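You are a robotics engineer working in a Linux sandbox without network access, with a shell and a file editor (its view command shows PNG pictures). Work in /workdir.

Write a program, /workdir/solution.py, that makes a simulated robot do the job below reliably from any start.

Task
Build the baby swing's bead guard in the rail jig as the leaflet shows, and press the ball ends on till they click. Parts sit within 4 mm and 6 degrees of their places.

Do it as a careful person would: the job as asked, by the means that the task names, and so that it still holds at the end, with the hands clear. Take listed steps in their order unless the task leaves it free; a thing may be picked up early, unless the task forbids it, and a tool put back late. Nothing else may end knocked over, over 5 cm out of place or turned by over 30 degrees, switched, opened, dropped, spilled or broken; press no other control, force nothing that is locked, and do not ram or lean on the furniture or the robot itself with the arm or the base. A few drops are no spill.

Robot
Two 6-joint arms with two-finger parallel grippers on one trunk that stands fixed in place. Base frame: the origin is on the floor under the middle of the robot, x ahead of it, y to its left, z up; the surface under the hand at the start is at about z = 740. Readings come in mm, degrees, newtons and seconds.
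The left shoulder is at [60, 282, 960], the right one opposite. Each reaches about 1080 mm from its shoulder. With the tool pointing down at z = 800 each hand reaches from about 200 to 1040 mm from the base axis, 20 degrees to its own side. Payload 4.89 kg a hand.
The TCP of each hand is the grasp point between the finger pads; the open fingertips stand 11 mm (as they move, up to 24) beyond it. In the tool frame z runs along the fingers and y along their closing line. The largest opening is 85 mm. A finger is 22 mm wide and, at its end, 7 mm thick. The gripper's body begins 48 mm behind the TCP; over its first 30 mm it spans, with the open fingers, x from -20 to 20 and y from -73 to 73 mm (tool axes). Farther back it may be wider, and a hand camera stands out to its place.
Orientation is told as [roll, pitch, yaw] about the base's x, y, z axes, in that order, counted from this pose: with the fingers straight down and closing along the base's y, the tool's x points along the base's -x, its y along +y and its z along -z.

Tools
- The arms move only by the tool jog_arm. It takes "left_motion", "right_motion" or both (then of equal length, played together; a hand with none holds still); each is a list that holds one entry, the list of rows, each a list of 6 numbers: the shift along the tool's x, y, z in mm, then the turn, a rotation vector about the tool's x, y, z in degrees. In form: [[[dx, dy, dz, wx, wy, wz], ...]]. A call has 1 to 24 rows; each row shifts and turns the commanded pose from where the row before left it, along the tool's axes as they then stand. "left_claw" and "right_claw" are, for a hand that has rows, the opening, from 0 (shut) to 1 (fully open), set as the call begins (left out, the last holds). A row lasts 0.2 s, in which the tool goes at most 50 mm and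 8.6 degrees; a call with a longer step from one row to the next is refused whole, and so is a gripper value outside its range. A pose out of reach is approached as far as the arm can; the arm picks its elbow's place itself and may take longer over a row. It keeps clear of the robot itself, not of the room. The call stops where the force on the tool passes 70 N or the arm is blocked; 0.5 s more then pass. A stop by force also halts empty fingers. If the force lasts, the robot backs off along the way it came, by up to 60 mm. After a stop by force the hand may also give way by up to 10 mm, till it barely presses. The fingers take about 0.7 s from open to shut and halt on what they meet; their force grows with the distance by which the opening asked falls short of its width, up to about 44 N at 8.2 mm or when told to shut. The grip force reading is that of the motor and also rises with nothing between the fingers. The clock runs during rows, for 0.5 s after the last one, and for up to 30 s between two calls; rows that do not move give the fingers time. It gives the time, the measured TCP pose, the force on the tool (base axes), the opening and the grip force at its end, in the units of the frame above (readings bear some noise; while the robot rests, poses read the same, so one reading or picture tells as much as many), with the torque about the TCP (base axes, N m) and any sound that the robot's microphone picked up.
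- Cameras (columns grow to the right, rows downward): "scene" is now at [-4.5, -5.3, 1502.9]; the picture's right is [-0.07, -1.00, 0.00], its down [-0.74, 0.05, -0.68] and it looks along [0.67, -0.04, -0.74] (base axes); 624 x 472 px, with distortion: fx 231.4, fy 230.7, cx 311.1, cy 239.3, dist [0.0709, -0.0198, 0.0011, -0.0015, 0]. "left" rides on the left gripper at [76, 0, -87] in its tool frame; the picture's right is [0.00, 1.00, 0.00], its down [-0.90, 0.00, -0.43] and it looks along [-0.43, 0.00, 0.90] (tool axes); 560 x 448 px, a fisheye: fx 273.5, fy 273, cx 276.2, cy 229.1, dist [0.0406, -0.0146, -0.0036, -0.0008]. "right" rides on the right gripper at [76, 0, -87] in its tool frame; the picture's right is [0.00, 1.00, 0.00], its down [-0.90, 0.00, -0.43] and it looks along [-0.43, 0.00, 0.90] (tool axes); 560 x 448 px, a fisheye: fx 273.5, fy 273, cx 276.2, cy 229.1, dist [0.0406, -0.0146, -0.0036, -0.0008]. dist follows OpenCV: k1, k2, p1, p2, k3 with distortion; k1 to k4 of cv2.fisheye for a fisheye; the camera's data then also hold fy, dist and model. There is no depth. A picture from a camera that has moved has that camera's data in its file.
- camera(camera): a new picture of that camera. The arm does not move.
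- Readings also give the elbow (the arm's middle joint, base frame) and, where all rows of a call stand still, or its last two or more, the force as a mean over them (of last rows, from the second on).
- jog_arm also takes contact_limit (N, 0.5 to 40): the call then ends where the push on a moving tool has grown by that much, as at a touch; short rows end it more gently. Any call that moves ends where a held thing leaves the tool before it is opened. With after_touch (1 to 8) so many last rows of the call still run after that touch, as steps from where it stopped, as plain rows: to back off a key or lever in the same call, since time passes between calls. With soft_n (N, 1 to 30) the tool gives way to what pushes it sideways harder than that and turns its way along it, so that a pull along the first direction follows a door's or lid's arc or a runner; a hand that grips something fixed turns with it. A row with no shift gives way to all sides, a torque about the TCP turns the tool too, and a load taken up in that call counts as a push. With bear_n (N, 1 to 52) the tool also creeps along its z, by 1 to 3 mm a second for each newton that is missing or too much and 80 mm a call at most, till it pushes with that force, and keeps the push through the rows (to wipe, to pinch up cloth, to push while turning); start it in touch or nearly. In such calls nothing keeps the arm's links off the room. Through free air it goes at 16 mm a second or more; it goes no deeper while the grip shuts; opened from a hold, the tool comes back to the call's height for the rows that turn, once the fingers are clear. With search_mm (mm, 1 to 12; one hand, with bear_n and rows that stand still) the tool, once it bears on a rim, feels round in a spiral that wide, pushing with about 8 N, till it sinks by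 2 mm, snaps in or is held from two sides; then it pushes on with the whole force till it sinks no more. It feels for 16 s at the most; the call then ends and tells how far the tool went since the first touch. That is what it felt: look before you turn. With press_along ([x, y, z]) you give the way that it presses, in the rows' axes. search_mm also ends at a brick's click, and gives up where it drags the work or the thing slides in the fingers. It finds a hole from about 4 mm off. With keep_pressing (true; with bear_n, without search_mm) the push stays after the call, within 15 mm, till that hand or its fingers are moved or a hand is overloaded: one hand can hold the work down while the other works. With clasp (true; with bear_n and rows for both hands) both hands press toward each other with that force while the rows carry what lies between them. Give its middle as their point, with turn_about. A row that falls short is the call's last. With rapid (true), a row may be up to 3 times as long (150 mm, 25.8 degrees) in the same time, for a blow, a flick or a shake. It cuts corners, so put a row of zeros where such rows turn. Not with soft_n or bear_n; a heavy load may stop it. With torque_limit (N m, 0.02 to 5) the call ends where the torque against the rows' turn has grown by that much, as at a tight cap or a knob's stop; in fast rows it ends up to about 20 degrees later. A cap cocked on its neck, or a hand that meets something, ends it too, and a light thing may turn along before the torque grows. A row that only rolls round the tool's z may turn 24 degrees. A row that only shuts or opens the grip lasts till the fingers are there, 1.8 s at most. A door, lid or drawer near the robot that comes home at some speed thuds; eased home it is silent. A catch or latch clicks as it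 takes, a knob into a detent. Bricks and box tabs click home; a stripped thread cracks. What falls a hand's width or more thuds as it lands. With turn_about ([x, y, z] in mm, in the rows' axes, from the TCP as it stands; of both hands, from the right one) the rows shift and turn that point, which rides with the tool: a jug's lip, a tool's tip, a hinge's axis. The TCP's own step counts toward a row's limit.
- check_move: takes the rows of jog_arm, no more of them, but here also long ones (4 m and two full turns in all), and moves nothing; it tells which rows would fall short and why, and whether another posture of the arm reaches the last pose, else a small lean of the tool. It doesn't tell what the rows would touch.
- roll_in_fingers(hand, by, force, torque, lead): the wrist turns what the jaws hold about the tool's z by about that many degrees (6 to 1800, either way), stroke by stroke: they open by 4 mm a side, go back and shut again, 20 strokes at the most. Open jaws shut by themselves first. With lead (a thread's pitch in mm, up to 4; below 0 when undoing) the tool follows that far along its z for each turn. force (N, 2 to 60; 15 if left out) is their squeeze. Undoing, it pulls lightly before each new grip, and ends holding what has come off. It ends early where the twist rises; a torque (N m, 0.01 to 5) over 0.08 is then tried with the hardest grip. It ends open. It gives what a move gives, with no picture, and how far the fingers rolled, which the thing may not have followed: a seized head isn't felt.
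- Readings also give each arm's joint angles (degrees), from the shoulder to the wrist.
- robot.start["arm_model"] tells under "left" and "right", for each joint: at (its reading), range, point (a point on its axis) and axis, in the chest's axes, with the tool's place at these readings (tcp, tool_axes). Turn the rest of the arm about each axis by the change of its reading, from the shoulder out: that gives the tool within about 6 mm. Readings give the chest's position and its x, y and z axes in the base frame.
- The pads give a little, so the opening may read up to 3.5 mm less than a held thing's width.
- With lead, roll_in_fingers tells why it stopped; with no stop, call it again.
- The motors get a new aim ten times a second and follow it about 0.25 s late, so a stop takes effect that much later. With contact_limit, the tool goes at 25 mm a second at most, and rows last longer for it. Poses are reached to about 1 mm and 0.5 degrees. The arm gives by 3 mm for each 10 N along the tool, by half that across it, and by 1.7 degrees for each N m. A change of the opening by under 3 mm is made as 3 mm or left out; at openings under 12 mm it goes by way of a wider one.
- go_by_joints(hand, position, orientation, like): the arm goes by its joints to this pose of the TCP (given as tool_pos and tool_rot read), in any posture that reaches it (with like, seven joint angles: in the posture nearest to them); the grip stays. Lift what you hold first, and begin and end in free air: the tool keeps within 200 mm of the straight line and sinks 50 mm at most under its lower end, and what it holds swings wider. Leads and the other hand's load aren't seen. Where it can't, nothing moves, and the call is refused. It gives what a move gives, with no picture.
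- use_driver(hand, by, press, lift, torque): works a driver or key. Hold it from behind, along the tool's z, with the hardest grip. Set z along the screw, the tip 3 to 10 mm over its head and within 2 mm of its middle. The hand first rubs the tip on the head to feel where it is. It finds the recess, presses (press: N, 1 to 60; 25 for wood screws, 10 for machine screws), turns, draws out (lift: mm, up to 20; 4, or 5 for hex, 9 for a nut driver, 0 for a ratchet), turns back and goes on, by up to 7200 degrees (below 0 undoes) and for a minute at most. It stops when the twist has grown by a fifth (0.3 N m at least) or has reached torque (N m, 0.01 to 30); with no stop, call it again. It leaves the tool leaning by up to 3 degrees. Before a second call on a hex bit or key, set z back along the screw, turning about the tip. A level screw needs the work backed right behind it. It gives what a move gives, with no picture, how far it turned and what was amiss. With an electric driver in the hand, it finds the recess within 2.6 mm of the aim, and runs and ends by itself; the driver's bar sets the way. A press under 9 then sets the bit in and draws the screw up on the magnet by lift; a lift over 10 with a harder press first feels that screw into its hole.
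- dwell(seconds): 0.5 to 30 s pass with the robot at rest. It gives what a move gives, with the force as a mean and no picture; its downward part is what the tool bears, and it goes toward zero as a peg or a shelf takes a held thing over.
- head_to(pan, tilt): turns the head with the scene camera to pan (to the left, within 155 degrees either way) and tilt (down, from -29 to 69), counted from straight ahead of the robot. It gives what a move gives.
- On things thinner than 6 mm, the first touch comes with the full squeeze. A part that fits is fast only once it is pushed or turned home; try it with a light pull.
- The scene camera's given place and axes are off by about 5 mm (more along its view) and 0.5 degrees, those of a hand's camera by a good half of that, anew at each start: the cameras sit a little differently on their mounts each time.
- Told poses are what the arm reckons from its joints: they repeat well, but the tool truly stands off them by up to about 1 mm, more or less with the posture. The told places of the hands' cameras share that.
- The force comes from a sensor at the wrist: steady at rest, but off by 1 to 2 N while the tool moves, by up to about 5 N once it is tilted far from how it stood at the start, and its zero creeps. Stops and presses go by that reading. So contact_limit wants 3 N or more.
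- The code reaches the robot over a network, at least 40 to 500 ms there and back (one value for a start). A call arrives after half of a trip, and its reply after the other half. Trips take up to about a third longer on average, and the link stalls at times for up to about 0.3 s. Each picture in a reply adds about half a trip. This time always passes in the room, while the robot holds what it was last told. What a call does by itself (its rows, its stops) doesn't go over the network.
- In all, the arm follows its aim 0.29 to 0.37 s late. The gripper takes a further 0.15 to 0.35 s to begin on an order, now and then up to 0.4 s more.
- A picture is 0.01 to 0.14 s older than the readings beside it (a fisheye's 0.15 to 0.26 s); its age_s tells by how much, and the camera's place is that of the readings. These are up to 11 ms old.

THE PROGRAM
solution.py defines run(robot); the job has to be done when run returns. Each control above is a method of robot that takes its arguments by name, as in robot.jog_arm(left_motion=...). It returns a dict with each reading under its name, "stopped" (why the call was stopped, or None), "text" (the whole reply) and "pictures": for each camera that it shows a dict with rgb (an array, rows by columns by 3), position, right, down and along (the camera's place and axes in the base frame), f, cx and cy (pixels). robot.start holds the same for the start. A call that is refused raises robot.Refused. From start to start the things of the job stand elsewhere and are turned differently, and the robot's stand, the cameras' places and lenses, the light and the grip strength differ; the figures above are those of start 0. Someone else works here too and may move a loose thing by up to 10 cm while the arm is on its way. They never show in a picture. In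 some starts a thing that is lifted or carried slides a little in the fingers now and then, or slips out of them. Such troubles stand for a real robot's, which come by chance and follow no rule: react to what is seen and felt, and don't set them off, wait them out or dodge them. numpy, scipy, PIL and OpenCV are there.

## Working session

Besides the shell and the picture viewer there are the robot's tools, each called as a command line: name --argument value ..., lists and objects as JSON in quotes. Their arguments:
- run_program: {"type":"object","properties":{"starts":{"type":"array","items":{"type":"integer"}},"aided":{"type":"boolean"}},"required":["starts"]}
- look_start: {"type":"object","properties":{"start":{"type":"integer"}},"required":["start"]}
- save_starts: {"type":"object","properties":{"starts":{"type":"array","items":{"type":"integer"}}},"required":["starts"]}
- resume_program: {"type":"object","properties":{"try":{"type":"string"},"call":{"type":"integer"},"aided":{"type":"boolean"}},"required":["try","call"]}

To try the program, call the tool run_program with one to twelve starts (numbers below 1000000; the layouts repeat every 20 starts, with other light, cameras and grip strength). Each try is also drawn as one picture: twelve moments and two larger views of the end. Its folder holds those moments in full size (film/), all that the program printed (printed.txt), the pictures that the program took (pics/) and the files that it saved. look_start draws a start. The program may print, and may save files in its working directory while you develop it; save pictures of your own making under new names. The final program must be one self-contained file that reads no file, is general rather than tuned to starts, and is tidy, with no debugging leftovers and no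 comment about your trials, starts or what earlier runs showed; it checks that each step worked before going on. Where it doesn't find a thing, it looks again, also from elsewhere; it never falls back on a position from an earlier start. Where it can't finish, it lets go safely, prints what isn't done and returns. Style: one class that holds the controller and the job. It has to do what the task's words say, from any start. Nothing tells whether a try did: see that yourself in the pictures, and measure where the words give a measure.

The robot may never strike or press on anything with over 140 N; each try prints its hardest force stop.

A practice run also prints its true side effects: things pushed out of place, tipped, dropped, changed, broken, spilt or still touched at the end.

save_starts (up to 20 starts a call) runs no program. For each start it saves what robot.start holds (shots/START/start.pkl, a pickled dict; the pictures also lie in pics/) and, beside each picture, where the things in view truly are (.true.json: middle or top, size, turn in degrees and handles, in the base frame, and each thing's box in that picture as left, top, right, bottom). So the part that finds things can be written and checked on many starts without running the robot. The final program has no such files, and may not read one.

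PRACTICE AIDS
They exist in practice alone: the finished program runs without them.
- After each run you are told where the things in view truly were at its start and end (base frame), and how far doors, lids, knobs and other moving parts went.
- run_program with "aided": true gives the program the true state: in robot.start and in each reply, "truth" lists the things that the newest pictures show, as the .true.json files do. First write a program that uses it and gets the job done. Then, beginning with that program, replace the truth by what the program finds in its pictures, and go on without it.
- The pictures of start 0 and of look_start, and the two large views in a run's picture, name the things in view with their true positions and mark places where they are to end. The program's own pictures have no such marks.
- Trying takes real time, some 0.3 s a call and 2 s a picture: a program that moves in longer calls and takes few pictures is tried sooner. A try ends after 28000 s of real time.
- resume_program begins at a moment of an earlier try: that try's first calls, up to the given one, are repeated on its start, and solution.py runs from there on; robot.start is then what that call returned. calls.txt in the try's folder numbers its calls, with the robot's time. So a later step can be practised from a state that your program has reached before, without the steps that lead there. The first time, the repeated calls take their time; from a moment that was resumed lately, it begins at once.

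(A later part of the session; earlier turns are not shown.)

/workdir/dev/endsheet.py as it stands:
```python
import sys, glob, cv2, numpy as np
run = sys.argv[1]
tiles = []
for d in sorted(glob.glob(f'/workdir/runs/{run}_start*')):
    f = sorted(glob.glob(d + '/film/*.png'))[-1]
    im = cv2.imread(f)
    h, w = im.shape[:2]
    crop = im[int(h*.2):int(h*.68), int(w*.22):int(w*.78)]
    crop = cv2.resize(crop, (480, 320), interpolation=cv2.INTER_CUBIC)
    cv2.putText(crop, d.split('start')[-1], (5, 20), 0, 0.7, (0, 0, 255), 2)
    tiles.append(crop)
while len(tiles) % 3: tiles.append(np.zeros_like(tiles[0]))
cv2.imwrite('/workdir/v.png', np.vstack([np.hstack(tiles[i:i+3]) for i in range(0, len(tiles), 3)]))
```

run_program --starts '[300,301,302,303,304,305,306,307,308,309,318,319]'

```text
start 300: the program ran to its end; ended at 701 s after 440 calls; force stops 0; side effects: none; picture: runs/036_start300/film.png
truly, at the start (base frame, mm): dark bottom rail middle [673.0, 24.0, 753.0], turned -93.0 degrees; green disc bead middle [661.0, -177.0, 748.0], turned 57.0 degrees; blue barrel bead middle [637.0, -304.0, 753.0], turned -110.0 degrees; green disc bead middle [476.0, 209.0, 748.0], turned 24.0 degrees; plain barrel bead middle [753.0, 257.0, 753.0], turned 1.0 degrees; yellow disc bead middle [607.0, 173.0, 748.0], turned 5.0 degrees; plain barrel bead middle [593.0, 86.0, 753.0], turned 28.0 degrees; red cube bead middle [854.0, 127.0, 753.0], turned 47.0 degrees; plain barrel bead middle [780.0, 208.0, 753.0], turned 65.0 degrees; red cube bead middle [883.0, 245.0, 753.0], turned 68.0 degrees; blue barrel bead middle [612.0, 15.0, 753.0], turned -100.0 degrees; red cube bead middle [689.0, 200.0, 753.0], turned 93.0 degrees; blue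 barrel bead middle [552.0, -268.0, 753.0], turned 64.0 degrees; pale top rail middle [861.0, -54.0, 750.0], turned -88.0 degrees; guard spindle middle [700.0, -259.0, 821.0], turned -99.0 degrees; guard spindle middle [745.0, -266.0, 821.0], turned -99.0 degrees
truly, at the end (base frame, mm): dark bottom rail middle [749.0, -21.0, 765.0], turned 90.0 degrees; green disc bead middle [750.0, 59.0, 786.0], turned 24.0 degrees; blue barrel bead middle [749.0, -100.0, 859.0], turned -110.0 degrees; green disc bead middle [749.0, -100.0, 786.0], turned 20.0 degrees; plain barrel bead middle [750.0, -21.0, 833.0], turned 2.0 degrees; yellow disc bead middle [749.0, -20.0, 812.0], turned -20.0 degrees; plain barrel bead middle [750.0, 60.0, 807.0], turned 8.0 degrees; red cube bead middle [750.0, -20.0, 859.0], turned 89.0 degrees; plain barrel bead middle [750.0, -101.0, 807.0], turned 77.0 degrees; red cube bead middle [750.0, -101.0, 833.0], turned 91.0 degrees; blue barrel bead middle [749.0, -21.0, 791.0], turned -134.0 degrees; red cube bead middle [750.0, 60.0, 833.0], turned 91.0 degrees; blue barrel bead middle [750.0, 60.0, 859.0], turned 63.0 degrees; pale top rail middle [750.0, -20.0, 882.0], turned 90.0 degrees; guard spindle middle [750.0, 59.0, 830.0], turned -102.0 degrees; guard spindle middle [750.0, -21.0, 830.0], turned -103.0 degrees
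The bead guard is built.

start 301: the program ran to its end; ended at 717 s after 447 calls; force stops 0; side effects: none; picture: runs/036_start301/film.png
truly, at the start (base frame, mm): dark bottom rail middle [508.0, 94.0, 753.0], turned -94.0 degrees; green disc bead middle [369.0, 150.0, 748.0], turned 94.0 degrees; blue barrel bead middle [717.0, -236.0, 753.0], turned 59.0 degrees; green disc bead middle [544.0, 303.0, 748.0], turned -168.0 degrees; plain barrel bead middle [785.0, 326.0, 753.0], turned -74.0 degrees; yellow disc bead middle [297.0, 257.0, 748.0], turned -160.0 degrees; plain barrel bead middle [425.0, 418.0, 753.0], turned 88.0 degrees; red cube bead middle [644.0, 286.0, 753.0], turned -61.0 degrees; plain barrel bead middle [423.0, 300.0, 753.0], turned -103.0 degrees; red cube bead middle [634.0, 354.0, 753.0], turned 25.0 degrees; blue barrel bead middle [456.0, -143.0, 753.0], turned 172.0 degrees; red cube bead middle [397.0, 236.0, 753.0], turned -90.0 degrees; blue barrel bead middle [481.0, -75.0, 753.0], turned -78.0 degrees; pale top rail middle [676.0, 120.0, 750.0], turned -92.0 degrees; guard spindle middle [552.0, -128.0, 821.0], turned -100.0 degrees; guard spindle middle [597.0, -136.0, 821.0], turned -100.0 degrees
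truly, at the end (base frame, mm): dark bottom rail middle [601.0, 79.0, 765.0], turned -90.0 degrees; green disc bead middle [601.0, -1.0, 786.0], turned 97.0 degrees; blue barrel bead middle [601.0, -1.0, 859.0], turned 58.0 degrees; green disc bead middle [601.0, 160.0, 786.0], turned 159.0 degrees; plain barrel bead middle [601.0, 79.0, 833.0], turned 1.0 degrees; yellow disc bead middle [601.0, 79.0, 812.0], turned 168.0 degrees; plain barrel bead middle [601.0, -1.0, 807.0], turned 86.0 degrees; red cube bead middle [602.0, 80.0, 859.0], turned 1.0 degrees; plain barrel bead middle [601.0, 159.0, 807.0], turned -99.0 degrees; red cube bead middle [601.0, 0.0, 833.0], turned 0.0 degrees; blue barrel bead middle [601.0, 159.0, 859.0], turned 171.0 degrees; red cube bead middle [602.0, 159.0, 833.0], turned -90.0 degrees; blue barrel bead middle [601.0, 79.0, 791.0], turned -80.0 degrees; pale top rail middle [602.0, 80.0, 882.0], turned -90.0 degrees; guard spindle middle [601.0, -1.0, 830.0], turned -101.0 degrees; guard spindle middle [601.0, 79.0, 830.0], turned -102.0 degrees
The bead guard is built.

start 302: the program ran to its end; ended at 746 s after 435 calls; force stops 0; side effects: none; picture: runs/036_start302/film.png
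truly, at the start (base frame, mm): dark bottom rail middle [382.0, 204.0, 753.0], turned 15.0 degrees; green disc bead middle [625.0, -265.0, 748.0], turned 82.0 degrees; blue barrel bead middle [412.0, -111.0, 753.0], turned -166.0 degrees; green disc bead middle [711.0, 190.0, 748.0], turned -21.0 degrees; plain barrel bead middle [725.0, 370.0, 753.0], turned 104.0 degrees; yellow disc bead middle [486.0, 28.0, 748.0], turned -27.0 degrees; plain barrel bead middle [505.0, 317.0, 753.0], turned 136.0 degrees; red cube bead middle [350.0, 345.0, 753.0], turned -99.0 degrees; plain barrel bead middle [580.0, 416.0, 753.0], turned 43.0 degrees; red cube bead middle [568.0, 305.0, 753.0], turned 117.0 degrees; blue barrel bead middle [328.0, -171.0, 753.0], turned 115.0 degrees; red cube bead middle [784.0, 418.0, 753.0], turned 29.0 degrees; blue barrel bead middle [468.0, -115.0, 753.0], turned 118.0 degrees; pale top rail middle [696.0, 14.0, 750.0], turned -92.0 degrees; guard spindle middle [637.0, -186.0, 821.0], turned -77.0 degrees; guard spindle middle [681.0, -176.0, 821.0], turned -77.0 degrees
truly, at the end (base frame, mm): dark bottom rail middle [600.0, 79.0, 765.0], turned -90.0 degrees; green disc bead middle [600.0, 160.0, 786.0], turned 31.0 degrees; blue barrel bead middle [600.0, -1.0, 859.0], turned -168.0 degrees; green disc bead middle [600.0, -1.0, 786.0], turned -94.0 degrees; plain barrel bead middle [601.0, 79.0, 833.0], turned 100.0 degrees; yellow disc bead middle [600.0, 79.0, 812.0], turned -60.0 degrees; plain barrel bead middle [600.0, 159.0, 807.0], turned 137.0 degrees; red cube bead middle [600.0, 159.0, 833.0], turned -88.0 degrees; plain barrel bead middle [600.0, -1.0, 807.0], turned 41.0 degrees; red cube bead middle [601.0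, -1.0, 833.0], turned 88.0 degrees; blue barrel bead middle [600.0, 79.0, 791.0], turned 115.0 degrees; red cube bead middle [601.0, 79.0, 859.0], turned 0.0 degrees; blue barrel bead middle [600.0, 160.0, 859.0], turned 119.0 degrees; pale top rail middle [600.0, 80.0, 882.0], turned 90.0 degrees; guard spindle middle [600.0, 79.0, 830.0], turned -76.0 degrees; guard spindle middle [600.0, -1.0, 830.0], turned -78.0 degrees
The bead guard is built.

start 303: the program ran to its end; ended at 679 s after 438 calls; force stops 0; side effects: none; picture: runs/036_start303/film.png
truly, at the start (base frame, mm): dark bottom rail middle [510.0, -130.0, 753.0], turned 76.0 degrees; green disc bead middle [392.0, -199.0, 748.0], turned -83.0 degrees; blue barrel bead middle [713.0, -424.0, 753.0], turned 167.0 degrees; green disc bead middle [416.0, -67.0, 748.0], turned 82.0 degrees; plain barrel bead middle [440.0, 62.0, 753.0], turned -13.0 degrees; yellow disc bead middle [603.0, 121.0, 748.0], turned 94.0 degrees; plain barrel bead middle [721.0, 132.0, 753.0], turned 82.0 degrees; red cube bead middle [754.0, 215.0, 753.0], turned 84.0 degrees; plain barrel bead middle [501.0, 171.0, 753.0], turned 21.0 degrees; red cube bead middle [384.0, 97.0, 753.0], turned -162.0 degrees; blue barrel bead middle [458.0, -464.0, 753.0], turned -140.0 degrees; red cube bead middle [499.0, 35.0, 753.0], turned 23.0 degrees; blue barrel bead middle [504.0, -358.0, 753.0], turned -109.0 degrees; pale top rail middle [706.0, -95.0, 750.0], turned -84.0 degrees; guard spindle middle [594.0, -338.0, 821.0], turned -73.0 degrees; guard spindle middle [637.0, -325.0, 821.0], turned -73.0 degrees
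truly, at the end (base frame, mm): dark bottom rail middle [600.0, -120.0, 765.0], turned 90.0 degrees; green disc bead middle [600.0, -40.0, 786.0], turned -101.0 degrees; blue barrel bead middle [600.0, -201.0, 859.0], turned 167.0 degrees; green disc bead middle [600.0, -200.0, 786.0], turned 44.0 degrees; plain barrel bead middle [600.0, -200.0, 807.0], turned -10.0 degrees; yellow disc bead middle [600.0, -120.0, 812.0], turned 67.0 degrees; plain barrel bead middle [600.0, -121.0, 833.0], turned 77.0 degrees; red cube bead middle [600.0, -40.0, 833.0], turned 90.0 degrees; plain barrel bead middle [600.0, -40.0, 807.0], turned 21.0 degrees; red cube bead middle [601.0, -200.0, 833.0], turned -180.0 degrees; blue barrel bead middle [600.0, -120.0, 791.0], turned 176.0 degrees; red cube bead middle [600.0, -120.0, 859.0], turned 0.0 degrees; blue barrel bead middle [600.0, -40.0, 859.0], turned -108.0 degrees; pale top rail middle [600.0, -121.0, 882.0], turned 90.0 degrees; guard spindle middle [600.0, -200.0, 830.0], turned -74.0 degrees; guard spindle middle [600.0, -120.0, 830.0], turned -77.0 degrees
The bead guard is built.

start 304: the program ran to its end; ended at 753 s after 443 calls; force stops 0; side effects: none; picture: runs/036_start304/film.png
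truly, at the start (base frame, mm): dark bottom rail middle [503.0, -173.0, 753.0], turned -71.0 degrees; green disc bead middle [843.0, -258.0, 748.0], turned -107.0 degrees; blue barrel bead middle [672.0, -317.0, 753.0], turned -17.0 degrees; green disc bead middle [602.0, 86.0, 748.0], turned 34.0 degrees; plain barrel bead middle [448.0, 358.0, 753.0], turned -168.0 degrees; yellow disc bead middle [565.0, 7.0, 748.0], turned 145.0 degrees; plain barrel bead middle [745.0, 374.0, 753.0], turned -68.0 degrees; red cube bead middle [800.0, 294.0, 753.0], turned 87.0 degrees; plain barrel bead middle [654.0, 320.0, 753.0], turned -102.0 degrees; red cube bead middle [599.0, 294.0, 753.0], turned 10.0 degrees; blue barrel bead middle [969.0, -250.0, 753.0], turned -79.0 degrees; red cube bead middle [569.0, 207.0, 753.0], turned -164.0 degrees; blue barrel bead middle [519.0, -346.0, 753.0], turned -14.0 degrees; pale top rail middle [803.0, -18.0, 750.0], turned 105.0 degrees; guard spindle middle [733.0, -189.0, 821.0], turned -89.0 degrees; guard spindle middle [778.0, -188.0, 821.0], turned -89.0 degrees
truly, at the end (base frame, mm): dark bottom rail middle [701.0, 30.0, 765.0], turned 90.0 degrees; green disc bead middle [701.0, -50.0, 786.0], turned -86.0 degrees; blue barrel bead middle [701.0, 30.0, 791.0], turned -5.0 degrees; green disc bead middle [701.0, 110.0, 786.0], turned 5.0 degrees; plain barrel bead middle [701.0, 30.0, 833.0], turned -169.0 degrees; yellow disc bead middle [701.0, 30.0, 812.0], turned 118.0 degrees; plain barrel bead middle [701.0, -49.0, 807.0], turned -95.0 degrees; red cube bead middle [701.0, 110.0, 833.0], turned 91.0 degrees; plain barrel bead middle [701.0, 110.0, 807.0], turned -101.0 degrees; red cube bead middle [701.0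, -49.0, 833.0], turned 0.0 degrees; blue barrel bead middle [700.0, -50.0, 859.0], turned -124.0 degrees; red cube bead middle [701.0, 30.0, 859.0], turned -180.0 degrees; blue barrel bead middle [701.0, 110.0, 859.0], turned -10.0 degrees; pale top rail middle [701.0, 30.0, 882.0], turned -90.0 degrees; guard spindle middle [701.0, 30.0, 830.0], turned -91.0 degrees; guard spindle middle [701.0, -50.0, 830.0], turned -89.0 degrees
The bead guard is built.

start 305: the program ran to its end; ended at 760 s after 465 calls; force stops 0; side effects: none; picture: runs/036_start305/film.png
truly, at the start (base frame, mm): dark bottom rail middle [530.0, 79.0, 753.0], turned -89.0 degrees; green disc bead middle [390.0, -104.0, 748.0], turned -99.0 degrees; blue barrel bead middle [669.0, -251.0, 753.0], turned -14.0 degrees; green disc bead middle [444.0, 108.0, 748.0], turned -61.0 degrees; plain barrel bead middle [615.0, 332.0, 753.0], turned 39.0 degrees; yellow disc bead middle [508.0, 286.0, 748.0], turned 85.0 degrees; plain barrel bead middle [724.0, 272.0, 753.0], turned 51.0 degrees; red cube bead middle [635.0, 396.0, 753.0], turned 95.0 degrees; plain barrel bead middle [430.0, 397.0, 753.0], turned -80.0 degrees; red cube bead middle [844.0, 330.0, 753.0], turned -39.0 degrees; blue barrel bead middle [876.0, -228.0, 753.0], turned -11.0 degrees; red cube bead middle [585.0, 90.0, 753.0], turned 177.0 degrees; blue barrel bead middle [557.0, -170.0, 753.0], turned 93.0 degrees; pale top rail middle [746.0, 67.0, 750.0], turned -91.0 degrees; guard spindle middle [647.0, -141.0, 821.0], turned -107.0 degrees; guard spindle middle [690.0, -154.0, 821.0], turned -107.0 degrees
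truly, at the end (base frame, mm): dark bottom rail middle [650.0, 80.0, 765.0], turned -90.0 degrees; green disc bead middle [650.0, 161.0, 786.0], turned -138.0 degrees; blue barrel bead middle [650.0, 160.0, 859.0], turned -13.0 degrees; green disc bead middle [650.0, 0.0, 786.0], turned -82.0 degrees; plain barrel bead middle [650.0, 160.0, 807.0], turned 23.0 degrees; yellow disc bead middle [650.0, 80.0, 812.0], turned 44.0 degrees; plain barrel bead middle [650.0, 0.0, 807.0], turned 69.0 degrees; red cube bead middle [650.0, 0.0, 833.0], turned 89.0 degrees; plain barrel bead middle [650.0, 80.0, 833.0], turned -77.0 degrees; red cube bead middle [650.0, 80.0, 859.0], turned 0.0 degrees; blue barrel bead middle [650.0, 0.0, 859.0], turned -55.0 degrees; red cube bead middle [649.0, 161.0, 833.0], turned 179.0 degrees; blue barrel bead middle [650.0, 80.0, 791.0], turned 102.0 degrees; pale top rail middle [649.0, 80.0, 882.0], turned -90.0 degrees; ball end middle [650.0, 0.0, 905.0], turned -144.0 degrees; ball end middle [650.0, 160.0, 905.0], turned 145.0 degrees
The bead guard is built.

start 306: the program ran to its end; ended at 840 s after 460 calls; force stops 0; side effects: none; picture: runs/036_start306/film.png
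truly, at the start (base frame, mm): dark bottom rail middle [669.0, 58.0, 753.0], turned -91.0 degrees; green disc bead middle [665.0, -270.0, 748.0], turned 153.0 degrees; blue barrel bead middle [1014.0, -267.0, 753.0], turned 63.0 degrees; green disc bead middle [819.0, 357.0, 748.0], turned -43.0 degrees; plain barrel bead middle [600.0, 161.0, 753.0], turned 109.0 degrees; yellow disc bead middle [506.0, 346.0, 748.0], turned -23.0 degrees; plain barrel bead middle [903.0, 404.0, 753.0], turned 30.0 degrees; red cube bead middle [965.0, 372.0, 753.0], turned -169.0 degrees; plain barrel bead middle [805.0, 185.0, 753.0], turned 14.0 degrees; red cube bead middle [598.0, 330.0, 753.0], turned -64.0 degrees; blue barrel bead middle [591.0, -120.0, 753.0], turned -148.0 degrees; red cube bead middle [615.0, 231.0, 753.0], turned 51.0 degrees; blue barrel bead middle [617.0, -43.0, 753.0], turned 168.0 degrees; pale top rail middle [865.0, 87.0, 750.0], turned -88.0 degrees; guard spindle middle [733.0, -172.0, 821.0], turned -87.0 degrees; guard spindle middle [778.0, -169.0, 821.0], turned -87.0 degrees
truly, at the end (base frame, mm): dark bottom rail middle [750.0, 80.0, 765.0], turned -90.0 degrees; green disc bead middle [750.0, 0.0, 786.0], turned 120.0 degrees; blue barrel bead middle [749.0, 0.0, 859.0], turned 62.0 degrees; green disc bead middle [750.0, 160.0, 786.0], turned -70.0 degrees; plain barrel bead middle [750.0, 160.0, 807.0], turned 75.0 degrees; yellow disc bead middle [750.0, 79.0, 812.0], turned -63.0 degrees; plain barrel bead middle [750.0, 80.0, 833.0], turned 36.0 degrees; red cube bead middle [750.0, 80.0, 859.0], turned -90.0 degrees; plain barrel bead middle [750.0, 0.0, 807.0], turned 11.0 degrees; red cube bead middle [751.0, 160.0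, 833.0], turned -90.0 degrees; blue barrel bead middle [751.0, 160.0, 859.0], turned -147.0 degrees; red cube bead middle [750.0, 0.0, 833.0], turned 90.0 degrees; blue barrel bead middle [750.0, 80.0, 791.0], turned 169.0 degrees; pale top rail middle [750.0, 80.0, 882.0], turned 90.0 degrees; guard spindle middle [749.0, 0.0, 830.0], turned -87.0 degrees; guard spindle middle [750.0, 80.0, 830.0], turned -85.0 degrees
The bead guard is built.

start 307: the program ran to its end; ended at 708 s after 454 calls; force stops 0; side effects: none; picture: runs/036_start307/film.png
truly, at the start (base frame, mm): dark bottom rail middle [513.0, -151.0, 753.0], turned -87.0 degrees; green disc bead middle [696.0, -425.0, 748.0], turned 4.0 degrees; blue barrel bead middle [397.0, -340.0, 753.0], turned -18.0 degrees; green disc bead middle [597.0, 94.0, 748.0], turned 34.0 degrees; plain barrel bead middle [532.0, 101.0, 753.0], turned 176.0 degrees; yellow disc bead middle [422.0, -64.0, 748.0], turned -102.0 degrees; plain barrel bead middle [449.0, 136.0, 753.0], turned 61.0 degrees; red cube bead middle [579.0, 160.0, 753.0], turned 99.0 degrees; plain barrel bead middle [615.0, 241.0, 753.0], turned -8.0 degrees; red cube bead middle [445.0, -185.0, 753.0], turned -170.0 degrees; blue barrel bead middle [371.0, -181.0, 753.0], turned 111.0 degrees; red cube bead middle [664.0, 122.0, 753.0], turned 101.0 degrees; blue barrel bead middle [586.0, -413.0, 753.0], turned 54.0 degrees; pale top rail middle [708.0, -70.0, 750.0], turned -101.0 degrees; guard spindle middle [613.0, -338.0, 821.0], turned -83.0 degrees; guard spindle middle [657.0, -332.0, 821.0], turned -83.0 degrees
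truly, at the end (base frame, mm): dark bottom rail middle [600.0, -120.0, 765.0], turned -90.0 degrees; green disc bead middle [600.0, -40.0, 786.0], turned -20.0 degrees; blue barrel bead middle [600.0, -121.0, 791.0], turned -17.0 degrees; green disc bead middle [600.0, -200.0, 786.0], turned 54.0 degrees; plain barrel bead middle [600.0, -41.0, 807.0], turned 140.0 degrees; yellow disc bead middle [601.0, -121.0, 812.0], turned -135.0 degrees; plain barrel bead middle [601.0, -200.0, 807.0], turned 54.0 degrees; red cube bead middle [601.0, -40.0, 833.0], turned 92.0 degrees; plain barrel bead middle [600.0, -121.0, 833.0], turned -45.0 degrees; red cube bead middle [601.0, -200.0, 833.0], turned 179.0 degrees; blue barrel bead middle [601.0, -41.0, 859.0], turned 110.0 degrees; red cube bead middle [601.0, -120.0, 859.0], turned 90.0 degrees; blue barrel bead middle [601.0, -200.0, 859.0], turned 69.0 degrees; pale top rail middle [601.0, -121.0, 882.0], turned 90.0 degrees; guard spindle middle [600.0, -40.0, 830.0], turned -84.0 degrees; guard spindle middle [600.0, -200.0, 830.0], turned -83.0 degrees
The bead guard is built.

start 308: the program ran to its end; ended at 653 s after 442 calls; force stops 0; side effects: none; picture: runs/036_start308/film.png
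truly, at the start (base frame, mm): dark bottom rail middle [513.0, -17.0, 753.0], turned -86.0 degrees; green disc bead middle [383.0, -177.0, 748.0], turned 36.0 degrees; blue barrel bead middle [728.0, -215.0, 753.0], turned -35.0 degrees; green disc bead middle [583.0, 296.0, 748.0], turned 94.0 degrees; plain barrel bead middle [472.0, 322.0, 753.0], turned 147.0 degrees; yellow disc bead middle [431.0, 41.0, 748.0], turned 127.0 degrees; plain barrel bead middle [427.0, 170.0, 753.0], turned 30.0 degrees; red cube bead middle [513.0, 155.0, 753.0], turned 98.0 degrees; plain barrel bead middle [634.0, 260.0, 753.0], turned -5.0 degrees; red cube bead middle [453.0, -116.0, 753.0], turned 51.0 degrees; blue barrel bead middle [371.0, -81.0, 753.0], turned -169.0 degrees; red cube bead middle [384.0, 233.0, 753.0], turned 164.0 degrees; blue barrel bead middle [443.0, 105.0, 753.0], turned -86.0 degrees; pale top rail middle [695.0, 7.0, 750.0], turned -107.0 degrees; guard spindle middle [523.0, -212.0, 821.0], turned -84.0 degrees; guard spindle middle [568.0, -208.0, 821.0], turned -84.0 degrees
truly, at the end (base frame, mm): dark bottom rail middle [599.0, 30.0, 765.0], turned -90.0 degrees; green disc bead middle [600.0, -50.0, 786.0], turned -2.0 degrees; blue barrel bead middle [600.0, -50.0, 859.0], turned -34.0 degrees; green disc bead middle [600.0, 110.0, 786.0], turned 67.0 degrees; plain barrel bead middle [599.0, 30.0, 833.0], turned 146.0 degrees; yellow disc bead middle [599.0, 30.0, 812.0], turned 82.0 degrees; plain barrel bead middle [600.0, -50.0, 807.0], turned 33.0 degrees; red cube bead middle [600.0, 110.0, 833.0], turned 88.0 degrees; plain barrel bead middle [600.0, 110.0, 807.0], turned -17.0 degrees; red cube bead middle [600.0, 30.0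, 859.0], turned 90.0 degrees; blue barrel bead middle [599.0, 30.0, 791.0], turned -168.0 degrees; red cube bead middle [600.0, -50.0, 833.0], turned -180.0 degrees; blue barrel bead middle [599.0, 110.0, 859.0], turned -86.0 degrees; pale top rail middle [600.0, 30.0, 882.0], turned 90.0 degrees; guard spindle middle [600.0, -50.0, 830.0], turned -82.0 degrees; guard spindle middle [599.0, 30.0, 830.0], turned -80.0 degrees
The bead guard is built.

start 309: the program ran to its end; ended at 770 s after 444 calls; force stops 0; side effects: none; picture: runs/036_start309/film.png
truly, at the start (base frame, mm): dark bottom rail middle [642.0, -86.0, 753.0], turned -70.0 degrees; green disc bead middle [857.0, -351.0, 748.0], turned 166.0 degrees; blue barrel bead middle [990.0, -312.0, 753.0], turned 34.0 degrees; green disc bead middle [515.0, 74.0, 748.0], turned 61.0 degrees; plain barrel bead middle [873.0, 284.0, 753.0], turned -29.0 degrees; yellow disc bead middle [511.0, 154.0, 748.0], turned 109.0 degrees; plain barrel bead middle [589.0, 119.0, 753.0], turned 87.0 degrees; red cube bead middle [582.0, 233.0, 753.0], turned -112.0 degrees; plain barrel bead middle [788.0, 289.0, 753.0], turned 66.0 degrees; red cube bead middle [762.0, 218.0, 753.0], turned -36.0 degrees; blue barrel bead middle [486.0, -143.0, 753.0], turned 34.0 degrees; red cube bead middle [1005.0, 251.0, 753.0], turned -55.0 degrees; blue barrel bead middle [930.0, -285.0, 753.0], turned -83.0 degrees; pale top rail middle [847.0, 32.0, 750.0], turned 103.0 degrees; guard spindle middle [760.0, -242.0, 821.0], turned -98.0 degrees; guard spindle middle [805.0, -248.0, 821.0], turned -98.0 degrees
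truly, at the end (base frame, mm): dark bottom rail middle [750.0, -19.0, 765.0], turned 90.0 degrees; green disc bead middle [750.0, -99.0, 786.0], turned 144.0 degrees; blue barrel bead middle [751.0, -99.0, 859.0], turned 34.0 degrees; green disc bead middle [750.0, 60.0, 786.0], turned 54.0 degrees; plain barrel bead middle [751.0, -100.0, 807.0], turned -68.0 degrees; yellow disc bead middle [750.0, -20.0, 812.0], turned 74.0 degrees; plain barrel bead middle [749.0, 60.0, 807.0], turned 82.0 degrees; red cube bead middle [750.0, 61.0, 833.0], turned -89.0 degrees; plain barrel bead middle [749.0, -20.0, 833.0], turned 66.0 degrees; red cube bead middle [751.0, -100.0, 833.0], turned 2.0 degrees; blue barrel bead middle [750.0, -20.0, 791.0], turned 5.0 degrees; red cube bead middle [749.0, -19.0, 859.0], turned 1.0 degrees; blue barrel bead middle [749.0, 61.0, 859.0], turned -83.0 degrees; pale top rail middle [750.0, -20.0, 882.0], turned 91.0 degrees; guard spindle middle [750.0, -100.0, 830.0], turned -100.0 degrees; guard spindle middle [750.0, -19.0, 830.0], turned -96.0 degrees
The bead guard is built.

start 318: the program ran to its end; ended at 637 s after 436 calls; force stops 0; side effects: none; picture: runs/036_start318/film.png
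truly, at the start (base frame, mm): dark bottom rail middle [668.0, -22.0, 753.0], turned -95.0 degrees; green disc bead middle [664.0, -205.0, 748.0], turned 130.0 degrees; blue barrel bead middle [527.0, -413.0, 753.0], turned 67.0 degrees; green disc bead middle [620.0, 191.0, 748.0], turned 52.0 degrees; plain barrel bead middle [427.0, 106.0, 753.0], turned 78.0 degrees; yellow disc bead middle [540.0, -5.0, 748.0], turned -114.0 degrees; plain barrel bead middle [778.0, 281.0, 753.0], turned 13.0 degrees; red cube bead middle [921.0, 188.0, 753.0], turned -139.0 degrees; plain barrel bead middle [799.0, 182.0, 753.0], turned -155.0 degrees; red cube bead middle [872.0, 281.0, 753.0], turned -26.0 degrees; blue barrel bead middle [586.0, -67.0, 753.0], turned -147.0 degrees; red cube bead middle [696.0, 144.0, 753.0], turned -48.0 degrees; blue barrel bead middle [448.0, -327.0, 753.0], turned -28.0 degrees; pale top rail middle [848.0, -5.0, 750.0], turned -81.0 degrees; guard spindle middle [775.0, -305.0, 821.0], turned -77.0 degrees; guard spindle middle [818.0, -295.0, 821.0], turned -77.0 degrees
truly, at the end (base frame, mm): dark bottom rail middle [750.0, -71.0, 765.0], turned 90.0 degrees; green disc bead middle [750.0, -150.0, 786.0], turned 94.0 degrees; blue barrel bead middle [750.0, -150.0, 859.0], turned 67.0 degrees; green disc bead middle [750.0, 10.0, 786.0], turned 36.0 degrees; plain barrel bead middle [750.0, 10.0, 807.0], turned 50.0 degrees; yellow disc bead middle [750.0, -71.0, 812.0], turned -146.0 degrees; plain barrel bead middle [751.0, -151.0, 807.0], turned -23.0 degrees; red cube bead middle [750.0, -70.0, 859.0], turned -91.0 degrees; plain barrel bead middle [750.0, -70.0, 833.0], turned 176.0 degrees; red cube bead middle [751.0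, 10.0, 833.0], turned 1.0 degrees; blue barrel bead middle [751.0, 10.0, 859.0], turned -147.0 degrees; red cube bead middle [751.0, -150.0, 833.0], turned -90.0 degrees; blue barrel bead middle [750.0, -71.0, 791.0], turned -72.0 degrees; pale top rail middle [750.0, -70.0, 882.0], turned -90.0 degrees; guard spindle middle [750.0, -150.0, 830.0], turned -75.0 degrees; guard spindle middle [750.0, -70.0, 830.0], turned -77.0 degrees
The bead guard is built.

start 319: the program ran to its end; ended at 829 s after 458 calls; force stops 0; side effects: none; picture: runs/036_start319/film.png
truly, at the start (base frame, mm): dark bottom rail middle [399.0, -97.0, 753.0], turned -173.0 degrees; green disc bead middle [592.0, -296.0, 748.0], turned -8.0 degrees; blue barrel bead middle [413.0, -357.0, 753.0], turned 42.0 degrees; green disc bead middle [478.0, 8.0, 748.0], turned 154.0 degrees; plain barrel bead middle [301.0, -25.0, 753.0], turned -96.0 degrees; yellow disc bead middle [418.0, 212.0, 748.0], turned -174.0 degrees; plain barrel bead middle [335.0, 66.0, 753.0], turned -147.0 degrees; red cube bead middle [541.0, 189.0, 753.0], turned -177.0 degrees; plain barrel bead middle [631.0, 174.0, 753.0], turned 143.0 degrees; red cube bead middle [513.0, 111.0, 753.0], turned 54.0 degrees; blue barrel bead middle [484.0, -276.0, 753.0], turned -118.0 degrees; red cube bead middle [638.0, 237.0, 753.0], turned 124.0 degrees; blue barrel bead middle [756.0, -400.0, 753.0], turned 169.0 degrees; pale top rail middle [689.0, -6.0, 750.0], turned -92.0 degrees; guard spindle middle [673.0, -315.0, 821.0], turned -76.0 degrees; guard spindle middle [716.0, -304.0, 821.0], turned -76.0 degrees
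truly, at the end (base frame, mm): dark bottom rail middle [600.0, -70.0, 765.0], turned -90.0 degrees; green disc bead middle [600.0, 10.0, 786.0], turned -50.0 degrees; blue barrel bead middle [601.0, -150.0, 859.0], turned 39.0 degrees; green disc bead middle [601.0, -150.0, 786.0], turned 121.0 degrees; plain barrel bead middle [600.0, 11.0, 807.0], turned -110.0 degrees; yellow disc bead middle [600.0, -70.0, 812.0], turned 167.0 degrees; plain barrel bead middle [601.0, -150.0, 807.0], turned -144.0 degrees; red cube bead middle [600.0, 11.0, 833.0], turned -180.0 degrees; plain barrel bead middle [600.0, -69.0, 833.0], turned 113.0 degrees; red cube bead middle [601.0, -70.0, 859.0], turned 91.0 degrees; blue barrel bead middle [600.0, -70.0, 791.0], turned -155.0 degrees; red cube bead middle [601.0, -150.0, 833.0], turned 91.0 degrees; blue barrel bead middle [600.0, 11.0, 859.0], turned 168.0 degrees; pale top rail middle [601.0, -69.0, 882.0], turned 90.0 degrees; guard spindle middle [600.0, 11.0, 830.0], turned -78.0 degrees; guard spindle middle [600.0, -70.0, 830.0], turned -78.0 degrees
The bead guard is built.
```

```bash
cd /workdir; cp solution.py dev/sol_036_final.py; python dev/endsheet.py 036; python -c "
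import cv2; im=cv2.imread('v.png'); cv2.imwrite('v.png',cv2.resize(im,None,fx=.8,fy=.8,interpolation=cv2.INTER_AREA))"
```

```text
(no output)
```

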